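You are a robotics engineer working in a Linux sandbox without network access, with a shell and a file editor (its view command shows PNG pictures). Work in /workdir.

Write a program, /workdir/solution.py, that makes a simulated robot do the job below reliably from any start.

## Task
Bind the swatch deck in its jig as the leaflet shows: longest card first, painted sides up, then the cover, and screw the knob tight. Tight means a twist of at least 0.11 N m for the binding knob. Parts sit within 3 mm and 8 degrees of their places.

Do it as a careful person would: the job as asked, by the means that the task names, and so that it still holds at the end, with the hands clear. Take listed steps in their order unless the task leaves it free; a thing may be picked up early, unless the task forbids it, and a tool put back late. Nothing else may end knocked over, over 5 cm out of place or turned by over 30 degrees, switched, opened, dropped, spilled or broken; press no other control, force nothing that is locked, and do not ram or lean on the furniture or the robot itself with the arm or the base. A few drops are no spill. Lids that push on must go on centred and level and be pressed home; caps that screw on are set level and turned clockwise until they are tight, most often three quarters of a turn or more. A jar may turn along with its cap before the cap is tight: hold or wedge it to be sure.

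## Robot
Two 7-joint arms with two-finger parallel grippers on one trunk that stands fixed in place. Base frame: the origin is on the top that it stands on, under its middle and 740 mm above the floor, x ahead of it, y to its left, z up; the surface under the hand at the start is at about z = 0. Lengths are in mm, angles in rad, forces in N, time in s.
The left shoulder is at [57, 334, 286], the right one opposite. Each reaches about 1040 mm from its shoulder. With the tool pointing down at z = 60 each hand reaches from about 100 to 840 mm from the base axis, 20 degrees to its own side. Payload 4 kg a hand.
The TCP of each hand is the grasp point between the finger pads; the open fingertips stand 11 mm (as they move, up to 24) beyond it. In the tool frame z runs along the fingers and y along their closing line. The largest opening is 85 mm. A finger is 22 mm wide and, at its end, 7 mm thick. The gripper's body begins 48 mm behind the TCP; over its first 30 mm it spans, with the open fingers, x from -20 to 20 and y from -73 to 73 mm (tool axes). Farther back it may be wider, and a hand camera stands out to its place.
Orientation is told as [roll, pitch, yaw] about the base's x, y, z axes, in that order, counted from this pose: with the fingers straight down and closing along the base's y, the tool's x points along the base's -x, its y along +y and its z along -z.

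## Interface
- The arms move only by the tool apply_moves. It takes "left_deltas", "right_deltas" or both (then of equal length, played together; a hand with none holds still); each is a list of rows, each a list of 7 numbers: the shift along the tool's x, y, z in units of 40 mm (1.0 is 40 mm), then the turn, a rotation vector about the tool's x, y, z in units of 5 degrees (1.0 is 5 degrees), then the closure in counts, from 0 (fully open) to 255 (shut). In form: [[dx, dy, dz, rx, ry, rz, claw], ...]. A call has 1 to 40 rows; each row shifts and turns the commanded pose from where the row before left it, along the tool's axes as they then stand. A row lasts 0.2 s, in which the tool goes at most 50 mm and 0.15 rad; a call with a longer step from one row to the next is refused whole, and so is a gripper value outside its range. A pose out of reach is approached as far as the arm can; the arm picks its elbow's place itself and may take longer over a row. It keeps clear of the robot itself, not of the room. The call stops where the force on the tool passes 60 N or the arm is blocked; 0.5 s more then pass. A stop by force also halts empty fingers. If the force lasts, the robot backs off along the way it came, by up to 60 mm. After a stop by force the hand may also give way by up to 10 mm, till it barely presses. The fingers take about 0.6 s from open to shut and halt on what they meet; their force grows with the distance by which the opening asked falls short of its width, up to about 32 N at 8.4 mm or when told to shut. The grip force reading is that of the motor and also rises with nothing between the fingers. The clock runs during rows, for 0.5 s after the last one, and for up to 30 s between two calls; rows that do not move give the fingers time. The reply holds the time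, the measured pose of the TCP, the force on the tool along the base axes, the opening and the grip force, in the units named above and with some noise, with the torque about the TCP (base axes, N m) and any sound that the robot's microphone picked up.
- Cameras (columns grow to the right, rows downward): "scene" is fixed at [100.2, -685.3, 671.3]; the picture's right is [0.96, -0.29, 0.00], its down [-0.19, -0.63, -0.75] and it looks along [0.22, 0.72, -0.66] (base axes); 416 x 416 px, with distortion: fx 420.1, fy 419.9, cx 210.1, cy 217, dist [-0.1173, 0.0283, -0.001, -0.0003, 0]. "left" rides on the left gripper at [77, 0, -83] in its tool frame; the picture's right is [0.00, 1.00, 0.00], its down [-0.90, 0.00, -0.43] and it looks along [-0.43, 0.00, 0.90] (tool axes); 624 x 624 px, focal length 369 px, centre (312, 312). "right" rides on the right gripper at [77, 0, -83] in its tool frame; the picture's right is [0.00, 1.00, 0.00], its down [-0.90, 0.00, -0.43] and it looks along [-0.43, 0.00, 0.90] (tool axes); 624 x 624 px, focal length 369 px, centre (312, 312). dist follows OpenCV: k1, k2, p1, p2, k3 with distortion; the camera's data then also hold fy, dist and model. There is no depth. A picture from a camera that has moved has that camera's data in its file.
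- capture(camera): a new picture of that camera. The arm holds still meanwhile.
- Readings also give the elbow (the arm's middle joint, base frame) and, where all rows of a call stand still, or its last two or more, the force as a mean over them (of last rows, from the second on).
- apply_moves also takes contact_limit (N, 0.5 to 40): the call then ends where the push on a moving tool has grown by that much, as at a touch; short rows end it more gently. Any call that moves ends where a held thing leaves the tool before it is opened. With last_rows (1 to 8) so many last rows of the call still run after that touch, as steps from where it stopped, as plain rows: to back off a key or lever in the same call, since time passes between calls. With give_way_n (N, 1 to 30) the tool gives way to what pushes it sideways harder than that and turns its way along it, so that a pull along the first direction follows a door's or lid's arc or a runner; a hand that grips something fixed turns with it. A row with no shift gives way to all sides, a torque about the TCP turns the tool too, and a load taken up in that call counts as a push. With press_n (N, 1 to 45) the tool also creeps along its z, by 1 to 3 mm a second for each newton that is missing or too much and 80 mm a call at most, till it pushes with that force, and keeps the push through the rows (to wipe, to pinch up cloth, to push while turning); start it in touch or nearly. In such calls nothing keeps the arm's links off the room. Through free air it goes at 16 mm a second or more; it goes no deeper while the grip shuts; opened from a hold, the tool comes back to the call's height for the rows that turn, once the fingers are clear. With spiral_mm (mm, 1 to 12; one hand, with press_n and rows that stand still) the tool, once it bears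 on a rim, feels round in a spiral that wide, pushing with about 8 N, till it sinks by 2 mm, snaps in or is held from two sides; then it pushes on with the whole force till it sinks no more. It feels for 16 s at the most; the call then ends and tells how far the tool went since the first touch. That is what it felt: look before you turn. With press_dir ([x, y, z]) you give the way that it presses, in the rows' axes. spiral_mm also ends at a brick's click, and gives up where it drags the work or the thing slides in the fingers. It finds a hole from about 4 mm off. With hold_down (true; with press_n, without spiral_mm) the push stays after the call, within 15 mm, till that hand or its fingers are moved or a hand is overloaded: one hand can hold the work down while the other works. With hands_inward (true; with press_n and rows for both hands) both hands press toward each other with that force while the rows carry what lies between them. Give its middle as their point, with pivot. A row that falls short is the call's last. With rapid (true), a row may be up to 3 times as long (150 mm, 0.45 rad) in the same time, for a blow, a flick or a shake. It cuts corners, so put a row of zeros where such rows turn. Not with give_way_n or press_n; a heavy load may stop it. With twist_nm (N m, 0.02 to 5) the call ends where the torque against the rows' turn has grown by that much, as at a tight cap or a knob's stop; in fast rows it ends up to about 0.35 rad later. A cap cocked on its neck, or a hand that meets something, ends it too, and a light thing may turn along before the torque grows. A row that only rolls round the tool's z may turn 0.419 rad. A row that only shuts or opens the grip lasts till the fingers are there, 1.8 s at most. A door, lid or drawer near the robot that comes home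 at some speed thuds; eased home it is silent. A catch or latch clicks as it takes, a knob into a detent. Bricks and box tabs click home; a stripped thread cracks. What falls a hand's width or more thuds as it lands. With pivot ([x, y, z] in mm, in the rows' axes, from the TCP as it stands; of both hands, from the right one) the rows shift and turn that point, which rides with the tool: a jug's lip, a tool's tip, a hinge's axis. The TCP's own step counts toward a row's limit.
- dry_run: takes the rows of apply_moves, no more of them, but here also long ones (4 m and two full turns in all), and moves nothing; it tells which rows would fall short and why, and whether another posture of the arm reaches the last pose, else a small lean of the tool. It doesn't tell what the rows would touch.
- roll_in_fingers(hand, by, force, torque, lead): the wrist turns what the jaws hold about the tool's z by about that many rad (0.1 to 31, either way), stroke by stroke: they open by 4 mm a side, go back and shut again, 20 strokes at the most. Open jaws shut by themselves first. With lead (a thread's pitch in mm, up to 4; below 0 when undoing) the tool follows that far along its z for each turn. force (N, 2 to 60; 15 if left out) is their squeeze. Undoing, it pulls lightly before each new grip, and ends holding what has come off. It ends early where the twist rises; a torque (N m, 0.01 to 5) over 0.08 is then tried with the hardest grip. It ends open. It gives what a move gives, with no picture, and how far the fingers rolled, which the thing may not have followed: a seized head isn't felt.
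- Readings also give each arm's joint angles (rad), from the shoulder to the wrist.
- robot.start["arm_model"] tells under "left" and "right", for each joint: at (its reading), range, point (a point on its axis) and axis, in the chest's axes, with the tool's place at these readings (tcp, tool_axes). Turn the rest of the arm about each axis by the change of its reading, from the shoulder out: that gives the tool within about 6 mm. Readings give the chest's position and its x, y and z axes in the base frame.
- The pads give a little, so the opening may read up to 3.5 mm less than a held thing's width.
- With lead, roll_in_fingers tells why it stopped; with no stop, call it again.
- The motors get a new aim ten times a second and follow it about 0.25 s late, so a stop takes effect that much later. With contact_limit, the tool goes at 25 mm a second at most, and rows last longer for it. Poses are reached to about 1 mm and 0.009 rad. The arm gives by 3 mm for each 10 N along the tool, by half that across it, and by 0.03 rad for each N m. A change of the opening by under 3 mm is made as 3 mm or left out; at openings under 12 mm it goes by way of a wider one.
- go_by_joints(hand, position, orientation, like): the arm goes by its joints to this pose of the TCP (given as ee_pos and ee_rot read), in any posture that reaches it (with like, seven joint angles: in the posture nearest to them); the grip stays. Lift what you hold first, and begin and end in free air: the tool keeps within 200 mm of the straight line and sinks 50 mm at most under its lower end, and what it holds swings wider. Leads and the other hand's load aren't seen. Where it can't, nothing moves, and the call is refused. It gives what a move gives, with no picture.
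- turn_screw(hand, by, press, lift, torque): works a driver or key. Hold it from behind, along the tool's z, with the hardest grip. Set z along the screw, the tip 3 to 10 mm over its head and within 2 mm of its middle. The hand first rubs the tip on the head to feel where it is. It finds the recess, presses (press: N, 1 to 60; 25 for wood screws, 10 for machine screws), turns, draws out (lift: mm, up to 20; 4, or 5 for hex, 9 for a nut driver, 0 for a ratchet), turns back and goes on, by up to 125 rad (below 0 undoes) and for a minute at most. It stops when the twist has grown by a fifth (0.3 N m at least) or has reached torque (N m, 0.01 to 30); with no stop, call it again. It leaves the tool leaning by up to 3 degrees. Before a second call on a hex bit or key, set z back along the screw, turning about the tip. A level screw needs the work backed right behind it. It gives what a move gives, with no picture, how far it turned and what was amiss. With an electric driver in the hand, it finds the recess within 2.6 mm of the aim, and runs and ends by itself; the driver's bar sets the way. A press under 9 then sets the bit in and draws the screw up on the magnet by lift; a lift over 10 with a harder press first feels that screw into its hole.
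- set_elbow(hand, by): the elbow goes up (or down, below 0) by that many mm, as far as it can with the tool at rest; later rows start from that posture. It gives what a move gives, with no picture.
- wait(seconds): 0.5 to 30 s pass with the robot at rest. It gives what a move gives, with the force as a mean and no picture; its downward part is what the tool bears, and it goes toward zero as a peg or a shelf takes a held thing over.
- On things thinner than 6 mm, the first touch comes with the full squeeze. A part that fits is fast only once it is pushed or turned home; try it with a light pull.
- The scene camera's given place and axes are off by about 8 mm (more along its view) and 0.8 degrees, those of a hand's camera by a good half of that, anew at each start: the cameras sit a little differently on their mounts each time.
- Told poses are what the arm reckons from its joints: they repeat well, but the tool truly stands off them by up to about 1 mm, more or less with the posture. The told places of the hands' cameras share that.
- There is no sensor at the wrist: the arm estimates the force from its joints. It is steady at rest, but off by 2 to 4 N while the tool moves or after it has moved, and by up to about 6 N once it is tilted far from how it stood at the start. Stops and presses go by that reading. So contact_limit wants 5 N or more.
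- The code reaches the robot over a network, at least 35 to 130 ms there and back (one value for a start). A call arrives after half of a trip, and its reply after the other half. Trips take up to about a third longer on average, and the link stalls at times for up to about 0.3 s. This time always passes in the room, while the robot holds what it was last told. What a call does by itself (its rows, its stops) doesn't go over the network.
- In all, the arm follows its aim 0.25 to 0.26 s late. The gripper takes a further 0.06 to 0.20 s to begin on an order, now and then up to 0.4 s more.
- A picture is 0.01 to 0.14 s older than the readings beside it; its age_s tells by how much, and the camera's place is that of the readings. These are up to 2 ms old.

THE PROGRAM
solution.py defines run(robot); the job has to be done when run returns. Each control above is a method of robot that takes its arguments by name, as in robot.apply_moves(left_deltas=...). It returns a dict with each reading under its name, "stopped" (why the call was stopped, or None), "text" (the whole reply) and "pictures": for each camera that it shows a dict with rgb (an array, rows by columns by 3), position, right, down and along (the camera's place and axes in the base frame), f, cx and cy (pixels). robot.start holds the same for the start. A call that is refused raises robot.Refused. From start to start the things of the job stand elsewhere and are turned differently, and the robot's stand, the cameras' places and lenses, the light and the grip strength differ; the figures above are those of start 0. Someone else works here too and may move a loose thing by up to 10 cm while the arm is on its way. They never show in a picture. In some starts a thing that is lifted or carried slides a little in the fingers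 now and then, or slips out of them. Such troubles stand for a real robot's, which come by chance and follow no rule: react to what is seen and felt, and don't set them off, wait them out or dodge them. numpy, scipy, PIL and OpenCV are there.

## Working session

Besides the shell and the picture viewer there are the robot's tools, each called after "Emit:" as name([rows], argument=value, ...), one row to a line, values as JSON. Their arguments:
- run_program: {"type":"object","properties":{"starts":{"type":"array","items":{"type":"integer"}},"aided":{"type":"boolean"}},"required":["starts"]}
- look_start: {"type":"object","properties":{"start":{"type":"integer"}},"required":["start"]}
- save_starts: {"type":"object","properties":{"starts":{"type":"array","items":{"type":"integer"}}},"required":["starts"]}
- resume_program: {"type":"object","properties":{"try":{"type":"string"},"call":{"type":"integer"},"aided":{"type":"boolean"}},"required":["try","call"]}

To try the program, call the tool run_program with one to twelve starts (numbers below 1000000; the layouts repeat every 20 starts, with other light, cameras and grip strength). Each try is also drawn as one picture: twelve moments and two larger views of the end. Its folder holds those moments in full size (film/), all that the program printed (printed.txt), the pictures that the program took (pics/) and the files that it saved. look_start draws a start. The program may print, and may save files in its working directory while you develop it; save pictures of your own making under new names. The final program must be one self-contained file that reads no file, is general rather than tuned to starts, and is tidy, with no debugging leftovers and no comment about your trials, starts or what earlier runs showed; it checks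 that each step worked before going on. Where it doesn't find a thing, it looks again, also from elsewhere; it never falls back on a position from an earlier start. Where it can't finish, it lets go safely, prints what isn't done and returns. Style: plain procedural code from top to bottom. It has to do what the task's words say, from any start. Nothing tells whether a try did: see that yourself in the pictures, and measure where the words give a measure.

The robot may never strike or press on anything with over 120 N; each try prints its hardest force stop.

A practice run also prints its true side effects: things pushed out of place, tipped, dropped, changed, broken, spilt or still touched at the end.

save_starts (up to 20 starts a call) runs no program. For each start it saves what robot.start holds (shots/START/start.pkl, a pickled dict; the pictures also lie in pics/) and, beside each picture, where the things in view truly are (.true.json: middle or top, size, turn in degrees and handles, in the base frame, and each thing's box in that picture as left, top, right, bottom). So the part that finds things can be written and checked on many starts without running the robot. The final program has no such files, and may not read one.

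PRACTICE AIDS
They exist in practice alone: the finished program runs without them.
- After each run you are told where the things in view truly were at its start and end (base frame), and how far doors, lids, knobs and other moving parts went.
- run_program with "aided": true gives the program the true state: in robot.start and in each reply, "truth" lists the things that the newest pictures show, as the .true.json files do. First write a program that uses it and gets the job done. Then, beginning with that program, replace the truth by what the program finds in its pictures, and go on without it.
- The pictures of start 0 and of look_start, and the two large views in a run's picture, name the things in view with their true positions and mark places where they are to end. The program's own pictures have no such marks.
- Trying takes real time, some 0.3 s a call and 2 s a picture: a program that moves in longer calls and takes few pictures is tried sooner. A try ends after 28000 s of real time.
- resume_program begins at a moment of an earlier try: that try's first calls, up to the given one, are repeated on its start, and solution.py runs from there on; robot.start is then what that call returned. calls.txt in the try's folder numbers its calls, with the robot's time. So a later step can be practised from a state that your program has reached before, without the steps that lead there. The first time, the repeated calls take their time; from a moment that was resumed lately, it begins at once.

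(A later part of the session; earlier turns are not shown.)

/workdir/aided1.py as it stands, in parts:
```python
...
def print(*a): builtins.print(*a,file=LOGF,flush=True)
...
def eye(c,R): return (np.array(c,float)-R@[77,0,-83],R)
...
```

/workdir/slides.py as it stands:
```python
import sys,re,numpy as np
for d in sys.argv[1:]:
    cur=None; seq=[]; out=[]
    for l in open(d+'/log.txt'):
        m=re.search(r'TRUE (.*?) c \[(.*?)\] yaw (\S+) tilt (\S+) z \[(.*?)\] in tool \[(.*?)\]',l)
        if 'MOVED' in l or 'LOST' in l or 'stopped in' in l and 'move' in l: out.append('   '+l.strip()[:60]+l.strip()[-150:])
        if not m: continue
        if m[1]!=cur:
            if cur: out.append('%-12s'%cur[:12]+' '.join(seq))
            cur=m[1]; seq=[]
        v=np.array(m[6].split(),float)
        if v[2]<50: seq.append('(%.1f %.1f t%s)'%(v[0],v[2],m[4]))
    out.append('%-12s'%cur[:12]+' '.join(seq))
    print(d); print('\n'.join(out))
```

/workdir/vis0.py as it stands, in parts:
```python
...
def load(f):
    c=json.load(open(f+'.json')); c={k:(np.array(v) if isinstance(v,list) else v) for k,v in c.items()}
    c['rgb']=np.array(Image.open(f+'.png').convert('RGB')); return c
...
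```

View /workdir/m.png

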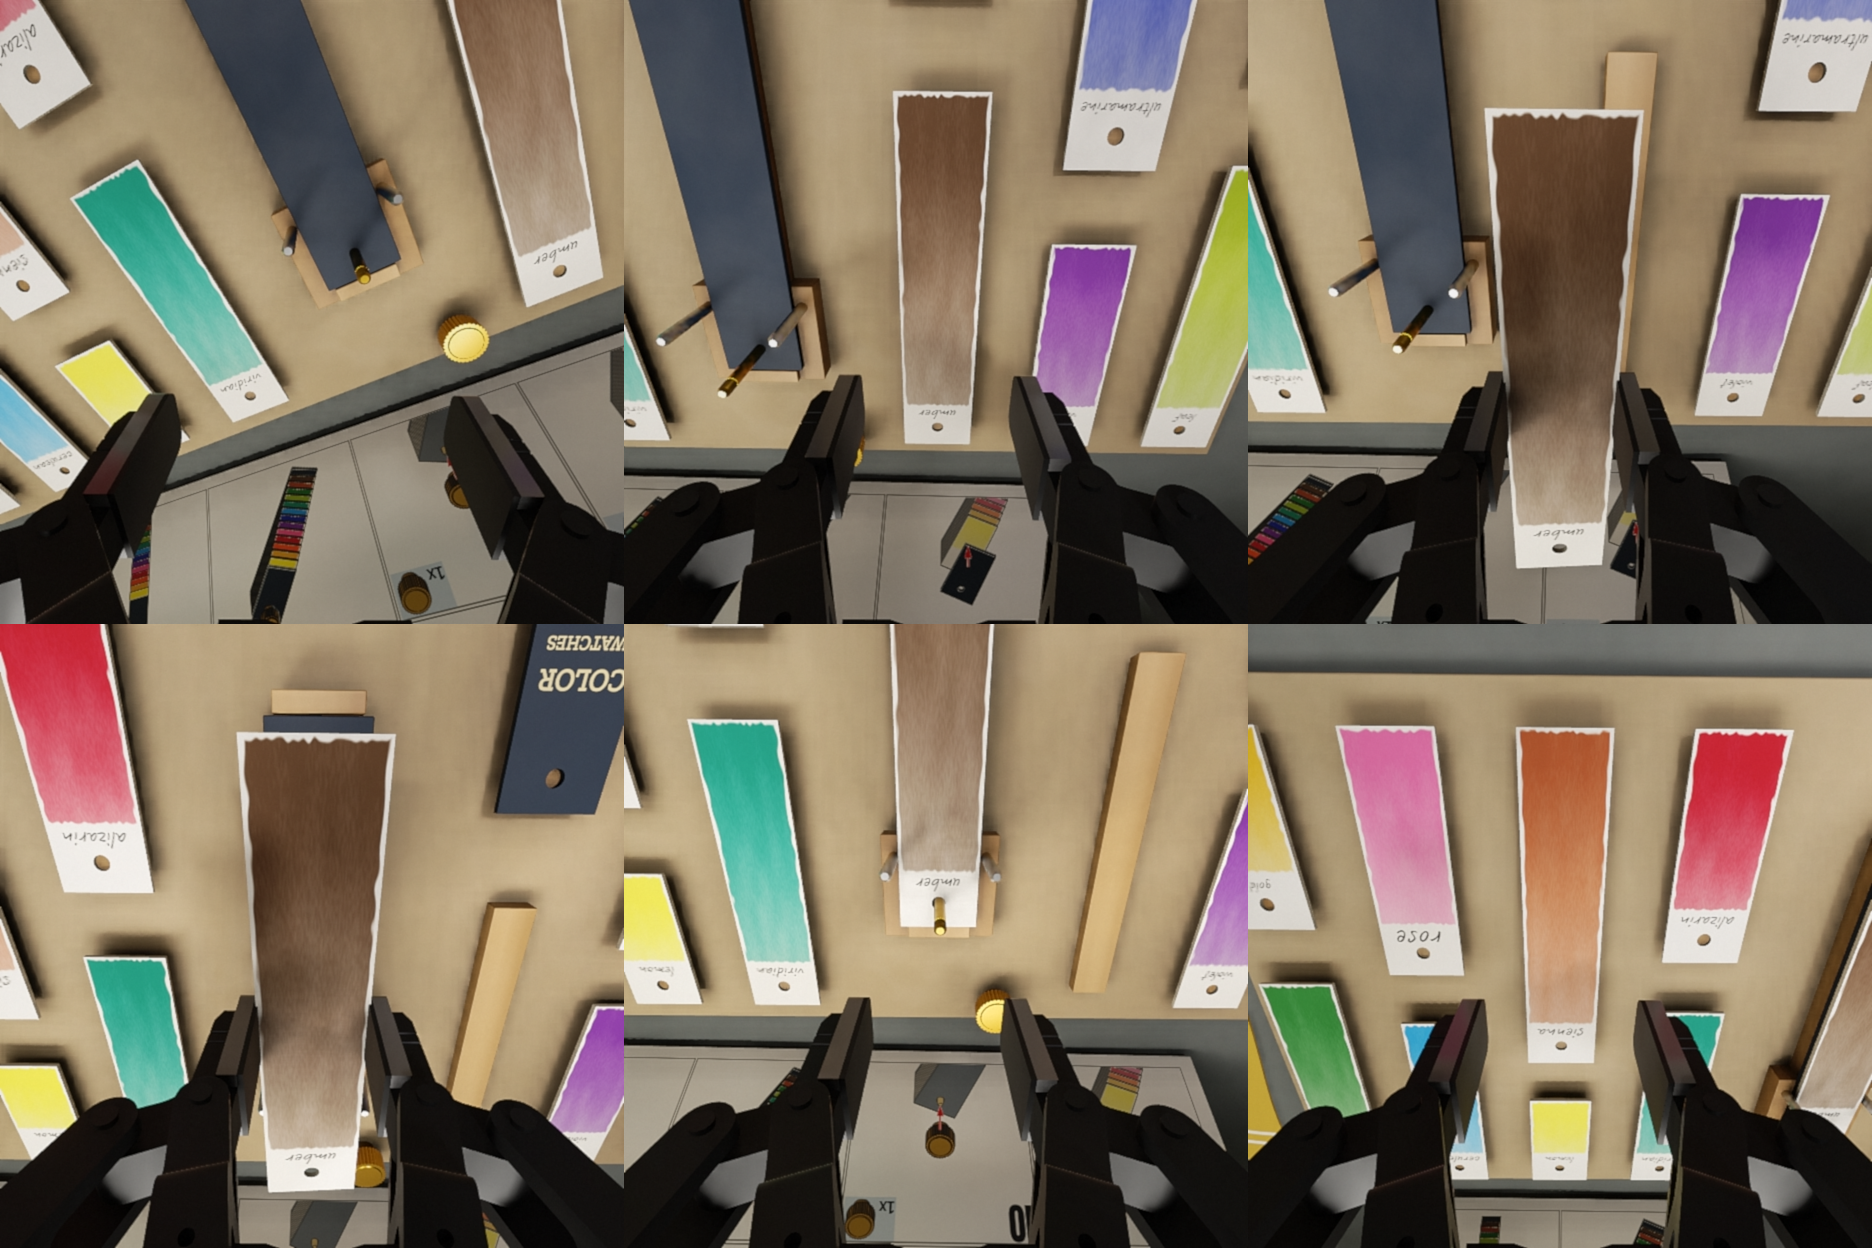

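```bash
cd /workdir
python3 - <<'E'
import pickle,numpy as np,glob
for d in sorted(glob.glob('runs/011_start*')+glob.glob('runs/007_start*')):
    L=pickle.load(open(d+'/log.pkl','rb'))
    last={}; active=set()
    for l in L:
        tag=l['tag']
        for n,t in l['truth'].items():
            c=np.array(t['centre'])
            if tag.split(' ',1)[-1] in n and not tag.startswith('above'): active.add(n)
            if n in last and n not in active and np.linalg.norm(c-last[n][0])>1.5:
                print(d,tag,n,last[n],c,t['yaw'])
            last[n]=(c,t['yaw'])
print(L[0]['truth'].keys()); print(L[0]['truth']['binding knob']); print(L[0]['pic'])
E
python3 slides.py runs/011_start{0,4,5,6,10} | cut -c1-150
```

```text
runs/011_start0
umber swatch(0.3 16.0 t2) (0.7 15.1 t3) (0.6 15.7 t3) (-0.1 15.8 t3) (0.7 15.4 t3)
   move [356.  -7.  47.] err [0.4 0.5 6.7] [ 3. -5.  0.] t 47.2 8 (right hand): the force on the tool changed by as much as was asked; the commanded p
sienna swatc(-0.3 15.7 t2) (-0.2 15.7 t2) (-0.1 16.0 t2) (-0.2 15.8 t2) (-0.5 14.7 t9)
sap swatch c(0.2 16.5 t2) (-0.1 16.4 t2) (-0.2 16.2 t2) (-0.3 15.6 t2) (-0.1 16.5 t2)
leaf swatch (-0.1 17.1 t2) (0.1 16.3 t2) (-0.0 16.7 t2) (0.1 16.5 t2) (-0.3 16.3 t2)
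viridian swa(-0.1 14.9 t3) (-0.1 15.5 t3) (-0.2 15.6 t3) (0.1 15.2 t3) (-1.0 15.8 t3)
cerulean swa(-0.0 15.8 t2) (-0.5 15.7 t2) (0.1 15.6 t2) (0.0 15.6 t2) (-0.5 15.5 t2)
ultramarine (0.5 15.7 t2) (1.0 15.0 t2) (1.1 14.7 t2) (0.7 15.7 t2) (1.4 15.8 t2)
violet swatc(0.4 15.0 t3) (0.9 16.1 t3) (0.0 15.5 t3) (0.8 15.6 t3) (1.1 16.0 t3)
rose swatch (-0.1 15.8 t2) (-0.1 15.2 t2) (0.0 14.9 t2) (0.0 15.4 t2) (-0.7 15.6 t2)
alizarin swa(-0.6 16.0 t1) (-1.0 15.6 t1) (-1.0 15.3 t1) (-1.1 15.2 t1) (-1.3 15.7 t1)
burnt orange(-5.2 16.0 t1) (-4.7 15.7 t1) (-5.2 15.7 t1) (-4.6 16.4 t1) (-4.9 16.0 t1)
gold swatch (-7.7 16.1 t2) (-7.9 15.5 t2) (-7.9 16.3 t2) (-8.1 15.5 t2) (-8.6 16.0 t2)
lemon swatch(-13.3 15.9 t2) (-13.2 15.3 t2) (-13.3 15.0 t2) (-14.1 15.6 t2) (-13.7 15.0 t2)
deck cover  (-17.4 15.0 t3) (-17.6 14.9 t3) (-17.7 14.9 t3) (-17.3 14.6 t2) (-17.2 14.7 t2)
   move [425.  -7.  78.] err [0.2 0.2 8. ] [-2. -4. -0.] t 225. 5 (right hand): the force on the tool changed by as much as was asked; the commanded p
binding knob(0.2 22.1 t1) (-0.2 22.3 t1) (0.3 23.0 t0)
runs/011_start4
umber swatch(0.4 15.7 t0) (0.2 16.2 t0) (-0.6 15.7 t0) (-0.1 15.3 t0) (0.0 15.6 t0)
sienna swatc(0.8 16.5 t1) (1.0 16.5 t1) (0.2 15.4 t1) (0.8 15.6 t1) (0.6 16.6 t1)
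sap swatch c(0.5 16.3 t1) (-0.1 16.3 t1) (1.0 16.3 t1) (0.5 16.2 t2) (-0.0 16.0 t2)
   move [364.  43.  51.] err [ 0.8 -0.4 20.7] [ 7. -7.  4.] t 7 4 (right hand): the force on the tool changed by as much as was asked; the commanded p
leaf swatch (-0.3 15.5 t2) (0.2 15.3 t2) (-0.5 15.8 t2) (-0.3 16.0 t2) (-0.1 15.7 t3)
viridian swa(0.6 16.5 t0) (0.7 16.5 t0) (0.5 16.0 t0) (0.9 16.3 t0) (0.6 16.5 t1)
cerulean swa(0.1 16.1 t2) (-0.2 15.6 t2) (-0.4 15.0 t2) (0.1 16.0 t2) (0.4 15.6 t2)
ultramarine (0.2 16.1 t1) (0.2 16.2 t1) (0.5 15.7 t1) (0.2 16.0 t1) (-0.2 16.2 t1)
violet swatc(0.4 16.2 t3) (0.6 15.3 t3) (0.0 15.8 t3) (0.2 15.7 t3) (0.6 15.6 t3)
rose swatch (0.4 15.7 t1) (0.2 15.4 t1) (0.0 15.0 t1) (0.4 15.2 t2) (0.3 15.1 t2)
alizarin swa(-0.7 16.2 t1) (-1.0 15.9 t1) (-1.1 16.3 t1) (-0.9 15.8 t1) (-0.9 15.6 t1)
burnt orange(-5.4 15.2 t3) (-5.3 15.2 t3) (-6.1 15.9 t3) (-5.4 15.9 t3) (-5.5 15.4 t3)
gold swatch (-7.4 16.2 t2) (-7.7 15.8 t2) (-6.8 15.8 t2) (-7.4 16.3 t2) (-7.4 16.1 t2)
lemon swatch(-12.8 15.9 t2) (-13.1 15.1 t2) (-12.8 15.2 t2) (-12.2 15.7 t2) (-12.4 15.0 t2)
deck cover  (-17.6 14.5 t1) (-17.2 14.4 t1) (-18.1 14.9 t1) (-17.6 14.8 t1) (-18.0 14.9 t1)
   move [425.  43.  78.] err [0.3 0.4 6.7] [ 0.  0. -2.] t 230. 8 (right hand): the force on the tool changed by as much as was asked; the commanded p
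binding knob(0.1 20.8 t0) (0.6 21.0 t0) (0.3 21.7 t0)
runs/011_start5
umber swatch(0.1 16.4 t1) (-0.5 16.4 t1) (-0.3 16.5 t1) (-0.4 16.3 t1) (-0.0 16.8 t1)
sienna swatc(0.4 15.2 t3) (0.2 16.0 t3) (0.1 15.4 t3) (-0.2 15.4 t3) (-0.2 15.8 t3)
sap swatch c(-0.1 16.2 t0) (0.4 16.4 t0) (-0.4 16.5 t0) (-0.4 16.1 t0) (0.2 15.7 t0)
leaf swatch (-0.2 16.7 t1) (0.0 16.0 t1) (-0.9 16.4 t1) (-0.4 16.9 t1) (-0.1 16.2 t1)
viridian swa(-0.3 15.9 t1) (-0.6 15.2 t1) (-0.7 15.3 t1) (-0.8 15.1 t1) (-0.8 15.7 t1)
cerulean swa(0.1 15.6 t2) (0.1 15.5 t2) (-0.1 15.5 t2) (0.1 15.1 t2) (-0.3 15.1 t2)
ultramarine (0.2 15.9 t3) (-0.0 15.6 t3) (0.3 15.2 t3) (0.1 15.4 t3) (0.6 15.6 t2)
violet swatc(-0.1 16.0 t0) (-0.1 16.0 t0) (-0.6 16.3 t0) (-0.3 15.8 t0) (-0.1 16.3 t0)
rose swatch (1.0 18.1 t0) (1.4 17.7 t0) (0.7 17.4 t0) (0.9 18.3 t0) (1.3 17.3 t0)
alizarin swa(-0.9 16.0 t2) (-0.9 15.6 t2) (-0.7 15.1 t2) (-0.6 15.9 t2) (-1.0 16.0 t2)
burnt orange(-5.3 16.0 t2) (-5.2 16.0 t2) (-5.5 15.3 t2) (-5.5 15.8 t2) (-5.6 15.9 t2)
gold swatch (-7.7 16.7 t1) (-7.8 15.9 t1) (-7.6 16.4 t1) (-7.8 16.1 t1) (-8.6 16.2 t1)
lemon swatch(-12.7 15.7 t2) (-12.5 15.1 t2) (-13.2 15.6 t2) (-13.5 15.6 t2) (-12.5 15.8 t2)
deck cover  (-18.2 15.7 t1) (-17.9 15.7 t1) (-18.8 15.7 t0) (-17.9 16.0 t0) (-17.8 15.6 t0)
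   move [425. -57.  78.] err [0.1 0.  6.9] [ 0.  0. -1.] t 245. 7 (right hand): the force on the tool changed by as much as was asked; the commanded p
binding knob(-0.2 21.0 t0) (0.0 21.0 t0) (0.1 21.9 t0)
runs/011_start6
umber swatch(0.0 16.2 t2) (-0.4 15.4 t2) (-0.4 15.7 t2) (0.2 15.0 t2) (-0.4 15.9 t2)
sienna swatc(1.1 18.3 t1) (0.8 17.4 t1) (1.1 17.7 t1) (0.8 18.7 t1) (0.9 17.9 t1)
   move [ 310. -107.   49.] err [ 0.9  0.  16.8] [0. 0. 0.] t 6 5 (right hand): the force on the tool changed by as much as was asked; the commanded p
sap swatch c(-0.6 16.0 t1) (-0.5 15.5 t1) (-0.4 16.1 t1) (-0.5 15.5 t1) (-1.1 15.8 t1)
leaf swatch (0.0 16.4 t1) (-0.4 16.4 t1) (-0.1 16.2 t1) (0.1 19.6 t0) (0.3 21.3 t0)
viridian swa(-0.4 15.9 t1) (-0.3 15.7 t1) (-0.1 15.7 t1) (0.2 15.7 t1) (-0.6 15.7 t1)
cerulean swa(0.1 16.0 t2) (0.6 15.4 t2) (-0.5 15.8 t2) (-0.1 15.8 t2) (0.5 15.9 t2)
ultramarine (-0.3 15.7 t2) (-0.5 15.4 t2) (0.2 18.0 t1) (-0.8 18.1 t1) (0.0 17.9 t1)
violet swatc(-0.3 16.1 t2) (-0.4 15.3 t2) (-0.6 16.0 t2) (-0.9 15.5 t2) (-0.2 15.8 t2)
rose swatch (1.9 18.5 t2) (1.0 18.0 t2) (0.7 18.1 t2) (1.8 18.4 t0) (1.9 19.2 t1)
alizarin swa(0.0 18.1 t2) (0.1 17.7 t2) (0.3 18.0 t3) (-0.0 18.3 t2) (-0.3 17.7 t2)
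burnt orange(-4.6 16.5 t1) (-4.3 16.4 t1) (-4.3 16.1 t1) (-4.8 16.0 t1) (-4.6 16.2 t1)
gold swatch (-7.8 17.1 t1) (-7.8 17.1 t1) (-7.4 16.7 t2) (-7.6 16.5 t2) (-7.2 17.5 t2)
lemon swatch(-12.8 16.5 t1) (-13.0 16.7 t1) (-13.1 15.9 t1) (-13.1 16.2 t1) (-13.5 16.5 t1)
deck cover  (-18.9 14.7 t2) (-19.1 15.1 t2) (-18.3 15.1 t2) (-18.2 15.2 t2) (-18.4 14.7 t2)
   move [ 375. -107.   78.] err [ 0.7 -0.4  7.6] [2. 0. 0.] t 2 7 (right hand): the force on the tool changed by as much as was asked; the commanded p
binding knob(0.1 22.0 t0) (0.0 22.5 t0) (-0.3 22.6 t0)
runs/011_start10
umber swatch(-0.2 15.6 t2) (0.2 15.8 t2) (0.0 15.1 t2) (-0.6 15.4 t2) (0.1 15.9 t2)
sienna swatc(-0.0 15.8 t2) (-0.2 15.9 t2) (-0.1 15.0 t2) (0.2 15.2 t2) (0.6 15.0 t2)
sap swatch c(-0.1 15.9 t0) (-0.2 16.1 t0) (0.5 15.7 t0) (0.2 15.5 t0) (0.4 15.9 t0)
leaf swatch (0.3 15.8 t3) (0.0 16.5 t3) (-0.3 16.4 t3) (-0.6 16.1 t3) (-0.4 16.9 t3)
viridian swa(0.9 16.3 t2) (1.4 15.4 t2) (0.9 15.5 t2) (0.5 16.0 t2) (1.6 15.6 t2)
cerulean swa(-0.2 16.5 t1) (-0.6 16.1 t1) (-0.0 16.6 t1) (0.2 16.6 t1) (-0.4 16.7 t1)
ultramarine (0.3 16.2 t3) (0.3 15.4 t3) (-0.3 16.1 t2) (0.2 15.8 t2) (0.2 15.3 t2)
violet swatc(0.8 15.8 t1) (1.0 15.0 t1) (0.3 15.7 t1) (0.3 15.9 t1) (0.7 15.4 t1)
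rose swatch (1.7 18.4 t1) (1.7 18.1 t1) (2.3 17.4 t1) (1.6 17.9 t1) (2.1 17.8 t2)
alizarin swa(-0.8 16.2 t2) (-1.2 15.8 t2) (-1.0 15.6 t2) (-0.7 16.1 t2) (-1.1 16.1 t2)
burnt orange(-4.2 15.9 t3) (-3.8 15.1 t2) (-5.1 15.2 t2) (-4.5 15.6 t2) (-4.8 15.4 t2)
gold swatch (-7.3 17.1 t2) (-7.3 16.7 t2) (-6.8 16.3 t2) (-6.8 17.0 t2) (-6.7 16.6 t2)
lemon swatch(-13.3 16.1 t2) (-13.4 15.3 t2) (-13.5 16.0 t2) (-13.3 16.2 t2) (-13.5 16.2 t2)
deck cover  (-17.0 15.1 t2) (-17.7 15.4 t2) (-16.8 15.7 t2) (-17.2 15.1 t2) (-17.8 15.5 t2)
   move [375. -57.  78.] err [0.1 0.1 6.2] [ 0. -2.  0.] t 238. 5 (right hand): the force on the tool changed by as much as was asked; the commanded p
binding knob(-0.7 20.7 t0) (-0.5 20.6 t0) (0.1 21.2 t0)Traceback (most recent call last):
  File "<stdin>", line 12, in <module>
KeyError: 'yaw'
```

```bash
cd /workdir && python3 - <<'E'
import pickle,numpy as np,glob
for d in sorted(glob.glob('runs/011_start*')+glob.glob('runs/007_start*')):
    L=pickle.load(open(d+'/log.pkl','rb'))
    last={}; active=set()
    for l in L:
        tag=l['tag']
        for n,t in l['truth'].items():
            if 'centre' not in t: continue
            c=np.array(t['centre'])
            if tag.split(' ',1)[-1] in n and not tag.startswith('above'): active.add(n)
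            if n in last and n not in active and np.linalg.norm(c-last[n][0])>1.5:
                print(d,tag,n,last[n],c,t.get('yaw'))
            last[n]=(c,t.get('yaw'))
L=pickle.load(open('runs/011_start0/log.pkl','rb'))
for k,v in L[0]['truth'].items(): print(k,v)
print(L[0]['pic'])
E
```

```text
umber swatch card {'name': 'umber swatch card', 'centre': [404.0, 77.0, 15.0], 'size': [36.0, 170.0, 2.0], 'yaw': -90.0, 'tilt': 0, 'foot_top_z': [14.0, 16.0]}
sienna swatch card {'name': 'sienna swatch card', 'centre': [304.0, -157.0, 15.0], 'size': [36.0, 162.0, 2.0], 'yaw': -90.0, 'tilt': 0, 'foot_top_z': [14.0, 16.0]}
sap swatch card {'name': 'sap swatch card', 'centre': [412.0, -289.0, 15.0], 'size': [36.0, 154.0, 2.0], 'yaw': -90.0, 'tilt': 0, 'foot_top_z': [14.0, 16.0]}
leaf swatch card {'name': 'leaf swatch card', 'centre': [416.0, 209.0, 15.0], 'size': [36.0, 146.0, 2.0], 'yaw': -90.0, 'tilt': 0, 'foot_top_z': [14.0, 16.0]}
viridian swatch card {'name': 'viridian swatch card', 'centre': [420.0, -91.0, 15.0], 'size': [36.0, 138.0, 2.0], 'yaw': -90.0, 'tilt': 0, 'foot_top_z': [14.0, 16.0]}
cerulean swatch card {'name': 'cerulean swatch card', 'centre': [424.0, -223.0, 15.0], 'size': [36.0, 130.0, 2.0], 'yaw': -90.0, 'tilt': 0, 'foot_top_z': [14.0, 16.0]}
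ultramarine swatch card {'name': 'ultramarine swatch card', 'centre': [284.0, 143.0, 15.0], 'size': [36.0, 122.0, 2.0], 'yaw': -90.0, 'tilt': 0, 'foot_top_z': [14.0, 16.0]}
violet swatch card {'name': 'violet swatch card', 'centre': [432.0, 143.0, 15.0], 'size': [36.0, 114.0, 2.0], 'yaw': -90.0, 'tilt': 0, 'foot_top_z': [14.0, 16.0]}
rose swatch card {'name': 'rose swatch card', 'centre': [276.0, -223.0, 15.0], 'size': [36.0, 106.0, 2.0], 'yaw': -90.0, 'tilt': 0, 'foot_top_z': [14.0, 16.0]}
alizarin swatch card {'name': 'alizarin swatch card', 'centre': [272.0, -91.0, 15.0], 'size': [36.0, 98.0, 2.0], 'yaw': -90.0, 'tilt': 0, 'foot_top_z': [14.0, 16.0]}
burnt orange swatch card {'name': 'burnt orange swatch card', 'centre': [268.0, 209.0, 15.0], 'size': [36.0, 90.0, 2.0], 'yaw': -90.0, 'tilt': 0, 'foot_top_z': [14.0, 16.0]}
gold swatch card {'name': 'gold swatch card', 'centre': [264.0, -289.0, 15.0], 'size': [36.0, 82.0, 2.0], 'yaw': -90.0, 'tilt': 0, 'foot_top_z': [14.0, 16.0]}
lemon swatch card {'name': 'lemon swatch card', 'centre': [452.0, -157.0, 15.0], 'size': [36.0, 74.0, 2.0], 'yaw': -90.0, 'tilt': 0, 'foot_top_z': [14.0, 16.0]}
deck cover {'name': 'deck cover', 'centre': [257.0, 77.0, 16.0], 'size': [36.0, 64.0, 3.0], 'yaw': -90.0, 'tilt': 0, 'foot_top_z': [14.0, 17.0]}
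binding knob {'name': 'binding knob', 'centre': [491.0, 25.0, 15.0], 'size': [22.0, 22.0, 17.0], 'yaw': 166.0, 'tilt': 0, 'foot_top_z': [6.0, 23.0]}
deck back {'name': 'deck back', 'centre': [348.0, -7.0, 37.0], 'size': [36.0, 178.0, 38.0], 'yaw': -90.0, 'tilt': 0, 'foot_top_z': [18.0, 56.0]}
{'position': array([359.9, -40.6, 380. ]), 'right': array([ 0.0032,  1.    , -0.0034]), 'down': array([ 1.    , -0.0031,  0.0081]), 'along': array([ 0.0081, -0.0035, -1.    ]), 'f': 368.6, 'cx': 312.0, 'cy': 312.0, 'age_s': 0.036}
```

```bash
cd /workdir && python3 - <<'E'
import pickle,numpy as np,glob,json
for s in range(20):
    T={}
    for f in glob.glob(f'shots/{s}/pics/*.true.json'):
        j=json.load(open(f)); j=j if isinstance(j,list) else j.get('things',j)
        for t in j: T[t['name']]=t
    u=T['umber swatch card']['centre']; post=np.array([u[0]+21,u[1]-84])
    k=T.get('binding knob',{}).get('centre')
    ds=glob.glob(f'runs/011_start{s}')+glob.glob(f'runs/007_start{s}')
    ks=[]
    if ds:
        L=pickle.load(open(ds[0]+'/log.pkl','rb')); ks=[tuple(l['truth']['binding knob']['centre'][:2]) for l in L if 'binding knob' in l['truth'] and 'knob' not in l['tag']]
    print(s,post,k and np.array(k[:2])-post,set(ks),k)
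E
```

```text
0 [425.  -7.] [66. 32.] {(491.0, 25.0)} [491.0, 25.0, 15.0]
1 [325.  43.] [21. 41.] {(346.0, 84.0)} [346.0, 84.0, 15.0]
2 [375.  43.] [54.  0.] {(429.0, 43.0)} [429.0, 43.0, 15.0]
3 [ 375. -107.] [ 59. -21.] {(434.0, -128.0)} [434.0, -128.0, 15.0]
4 [425.  43.] [41.  7.] {(466.0, 50.0)} [466.0, 50.0, 15.0]
5 [425. -57.] [54.  0.] {(479.0, -57.0)} [479.0, -57.0, 15.0]
6 [ 375. -107.] [ 46. -29.] {(421.0, -136.0)} [421.0, -136.0, 15.0]
7 [425.  -7.] [54.  0.] {(479.0, -7.0)} [479.0, -7.0, 15.0]
8 [375. -57.] [54.  0.] {(429.0, -57.0)} [429.0, -57.0, 15.0]
9 [375. -57.] [58. 36.] {(433.0, -21.0)} [433.0, -21.0, 15.0]
10 [375. -57.] [ 61. -41.] {(436.0, -98.0)} [436.0, -98.0, 15.0]
11 [ 375. -107.] [54.  0.] {(429.0, -107.0)} [429.0, -107.0, 15.0]
12 [ 425. -107.] [43.  5.] {(468.0, -102.0)} [468.0, -102.0, 15.0]
13 [375.  43.] [70. -4.] set() [445.0, 39.0, 15.0]
14 [375. -57.] [43. 30.] {(418.0, -27.0)} [418.0, -27.0, 15.0]
15 [375. -57.] [39. 12.] set() [414.0, -45.0, 15.0]
16 [ 375. -107.] [54.  0.] set() [429.0, -107.0, 15.0]
17 [325.  43.] [47. 10.] set() [372.0, 53.0, 15.0]
18 [375. -57.] [ 45. -19.] set() [420.0, -76.0, 15.0]
19 [375. -57.] [ 40. -27.] set() [415.0, -84.0, 15.0]
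```

```bash
cd /workdir && cat > data.py <<'E'
import pickle,glob,numpy as np
from PIL import Image
def dataset(d):
    L=pickle.load(open(d+'/log.pkl','rb'))
    fs=[f for f in sorted(glob.glob(d+'/pics/*_right.png')) if not f.endswith('000_right.png')]
    L=[l for l in L if l['cam']=='right']
    assert len(fs)>=len(L),(len(fs),len(L))
    for l,f in zip(L,fs): l['file']=f
    return L
def pic(l):
    p=dict(l['pic']); p['rgb']=np.array(Image.open(l['file']).convert('RGB')); return p
RUNS=sorted(glob.glob('runs/011_start*'))
E
python3 - <<'E'
from data import *
ims=[]
for d,tags in (('runs/011_start0',['hover sienna','hover lemon','hover deck','hover knob']),('runs/011_start4',['hover sap','hover gold','hover deck','hover knob']),('runs/007_start14',['hover umber','hover lemon','hover deck','hover knob'])):
    L=dataset(d)
    for t in tags:
        ls=[l for l in L if l['tag'].startswith(t)]
        if not ls: print('no',d,t,[l['tag'] for l in L][:12]); continue
        ims.append(Image.open(ls[0]['file']).crop((180,60,444,624)))
W=Image.new('RGB',(264*6,564*2))
for i,m in enumerate(ims): W.paste(m,(264*(i%6),564*(i//6)))
W.save('m.png')
# pose consistency
from scipy.spatial.transform import Rotation as Rot
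L=dataset('runs/011_start0'); o=[]
for l in L:
    p,R=l['pose']; c=l['pic']; C=np.stack([c['right'],c['down'],c['along']],1)
    o.append([*(R.T@(c['position']-p)),*(Rot.from_matrix(R.T@C).as_rotvec()*1000)])
o=np.array(o); print(o.mean(0),o.std(0))
E
```

```text
[ 7.63247825e+01 -5.95911007e-01 -8.27134108e+01 -3.49256411e+02
 -3.49963097e+02  1.54336952e+03] [0.30273484 0.21551416 0.23614282 0.99568828 1.18729464 0.67147954]
```

View /workdir/m.png

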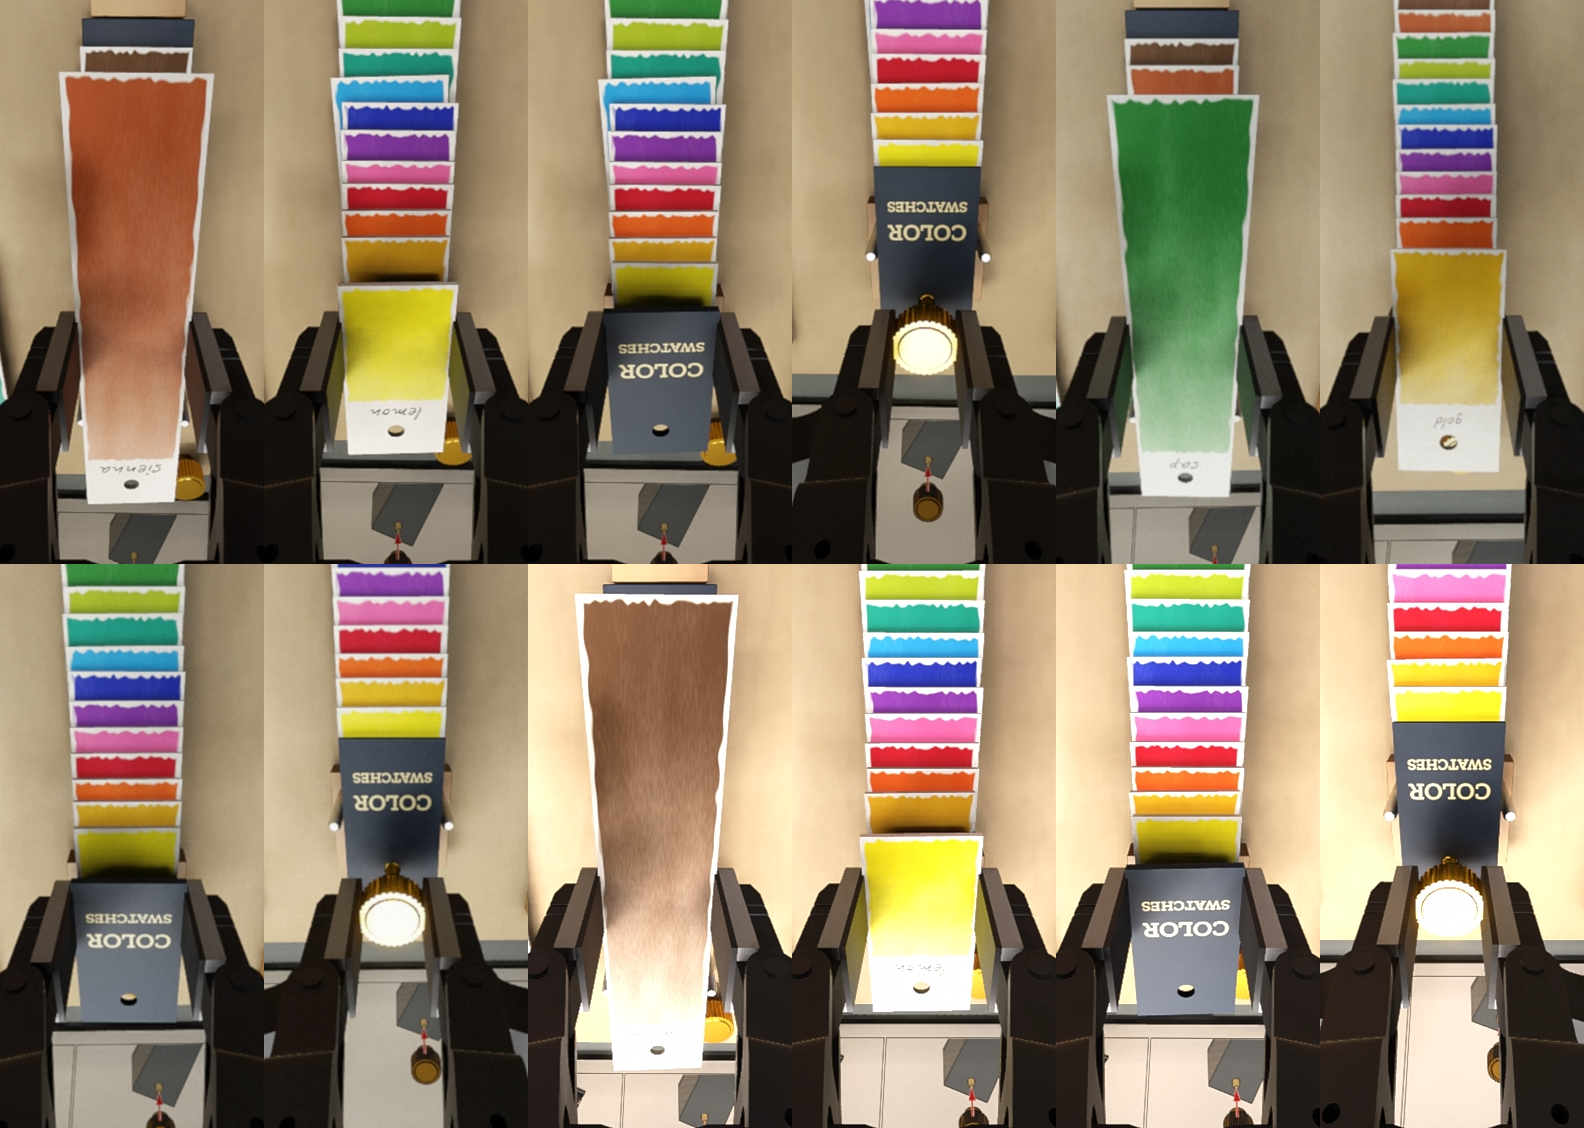

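```bash
cd /workdir
cat > vision.py <<'E'
import cv2
import numpy as np
from scipy import ndimage
from scipy.optimize import least_squares
from scipy.spatial.transform import Rotation

WIDTH = 36.0
HOLE_FROM_HEAD = 12.0
HOLE_RADIUS = 3.1
CARD_LENGTHS = range(170, 73, -8)
CARDS = [dict(name=f"{n} mm card", length=n, thick=2.0, tone="white") for n in CARD_LENGTHS]
COVER = dict(name="cover", length=64, thick=3.0, tone="navy")
BACK = dict(name="deck back", length=178, thick=3.0, tone="navy")
RISER_Z = 14.0
BACK_TOP_Z = 21.0


def frame(position=(0, 0, 0), rotvec=(0, 0, 0)):
    T = np.eye(4)
    T[:3, :3] = Rotation.from_rotvec(rotvec).as_matrix()
    T[:3, 3] = position
    return T


def nudges(steps):
    steps = np.asarray(steps, float)
    T = np.tile(np.eye(4), steps.shape[:-1] + (1, 1))
    T[..., :3, :3] = Rotation.from_rotvec(steps[..., 3:]).as_matrix()
    T[..., :3, 3] = steps[..., :3]
    return T


def carry(T, points):
    return points @ np.swapaxes(T[..., :3, :3], -1, -2) + T[..., None, :3, 3]


def make_view(picture, mount):
    told = np.eye(4)
    told[:3, :3] = Rotation.from_matrix(np.column_stack([picture[k] for k in ("right", "down", "along")])).as_matrix()
    told[:3, 3] = picture["position"]
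    rgb = cv2.GaussianBlur(np.asarray(picture["rgb"], np.float32), (0, 0), 0.6)
    red, blue = rgb[..., 0], rgb[..., 2]
    return dict(told=told, pose=told @ mount, f=picture["f"], centre=np.array([picture["cx"], picture["cy"]]) - 0.5,
                rgb=rgb, white=rgb.min(axis=2), navy=200 * (blue - red) / (blue + red + 20))


def project(view, points):
    local = (points - view["pose"][:3, 3]) @ view["pose"][:3, :3]
    return view["centre"] + view["f"] * local[..., :2] / np.maximum(local[..., 2:], 1)


def sample(image, pixels):
    flat = pixels.reshape(-1, pixels.shape[-2], 2).astype(np.float32)
    values = cv2.remap(image, flat, None, cv2.INTER_LINEAR, borderMode=cv2.BORDER_REPLICATE)
    return values.reshape(pixels.shape[:-1] + image.shape[2:])


def outline(part):
    """Points on the rim of the top face, and their outward normals."""
    tail = HOLE_FROM_HEAD - part["length"]
    rows = []
    for side in (-1, 1):
        rows += [(x, side * WIDTH / 2, 0, side) for x in np.linspace(tail + 2, HOLE_FROM_HEAD - 2, 30)]
    for y in np.linspace(-16, 16, 16):
        rows += [(HOLE_FROM_HEAD, y, 1, 0), (tail, y, -1, 0)]
    for a in np.linspace(0, 2 * np.pi, 12, endpoint=False):
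        rows.append((HOLE_RADIUS * np.cos(a), HOLE_RADIUS * np.sin(a), -np.cos(a), -np.sin(a)))
    rows = np.array(rows)
    flat = np.zeros((len(rows), 1))
    return np.hstack([rows[:, :2], flat]), np.hstack([rows[:, 2:], flat])


SECTIONS = [slice(0, 30), slice(30, 60), slice(60, 92, 2), slice(61, 92, 2), slice(92, 104)]


def contrast(view, part, poses, inside=0.8, outside=1.5):
    points, normals = outline(part)
    image = view[part["tone"]]
    step = (sample(image, project(view, carry(poses, points - inside * normals)))
            - sample(image, project(view, carry(poses, points + outside * normals))))
    step = np.tanh(step / 20)
    return np.stack([step[..., s].mean(axis=-1) for s in SECTIONS], axis=-1)


def top_view(view, z, centre, reach=330):
    x, y = np.mgrid[-reach:reach, -reach:reach]
    points = np.stack([x + centre[0], y + centre[1], np.full(x.shape, z)], axis=-1)
    pixels = project(view, points)
    seen = (pixels > 2).all(axis=-1) & (pixels < view["rgb"].shape[0] - 3).all(axis=-1)
    return points, pixels, seen
E
cat > t1.py <<'E'
from data import *
from vision import *
import cv2
ims=[]
for d in ['runs/011_start0','runs/011_start4','runs/011_start5','runs/011_start7']:
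    L=dataset(d)
    for i in (0,1):
        v=make_view(pic(L[i]),np.eye(4))
        ims.append(np.clip(v['navy']*2+128,0,255).astype(np.uint8)[:450])
        ims.append(v['white'].astype(np.uint8)[:450])
cv2.imwrite('m.png',np.vstack([np.hstack(ims[i:i+4]) for i in range(0,16,4)]))
E
python3 t1.py; python3 -c "
from data import *
for d in sorted(glob.glob('runs/007*')): print(d,[l['tag'] for l in dataset(d)][:12])"
```

```text
runs/007_start1 ['survey', 'survey', 'calib', 'calib', 'calib', 'calib', 'jig', 'above umber swatch card', 'beside umber swatch card', 'hover umber swatch card', 'placed umber swatch card', 'above sienna swatch card']
runs/007_start14 ['survey', 'survey', 'calib', 'calib', 'calib', 'calib', 'jig', 'above umber swatch card', 'beside umber swatch card', 'hover umber swatch card', 'placed umber swatch card', 'above sienna swatch card']
runs/007_start2 ['survey', 'survey', 'calib', 'calib', 'calib', 'calib', 'jig', 'above umber swatch card', 'beside umber swatch card', 'hover umber swatch card', 'placed umber swatch card', 'above sienna swatch card']
runs/007_start3 ['survey', 'survey', 'calib', 'calib', 'calib', 'calib', 'jig', 'above umber swatch card', 'beside umber swatch card', 'hover umber swatch card', 'placed umber swatch card', 'above sienna swatch card']
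```

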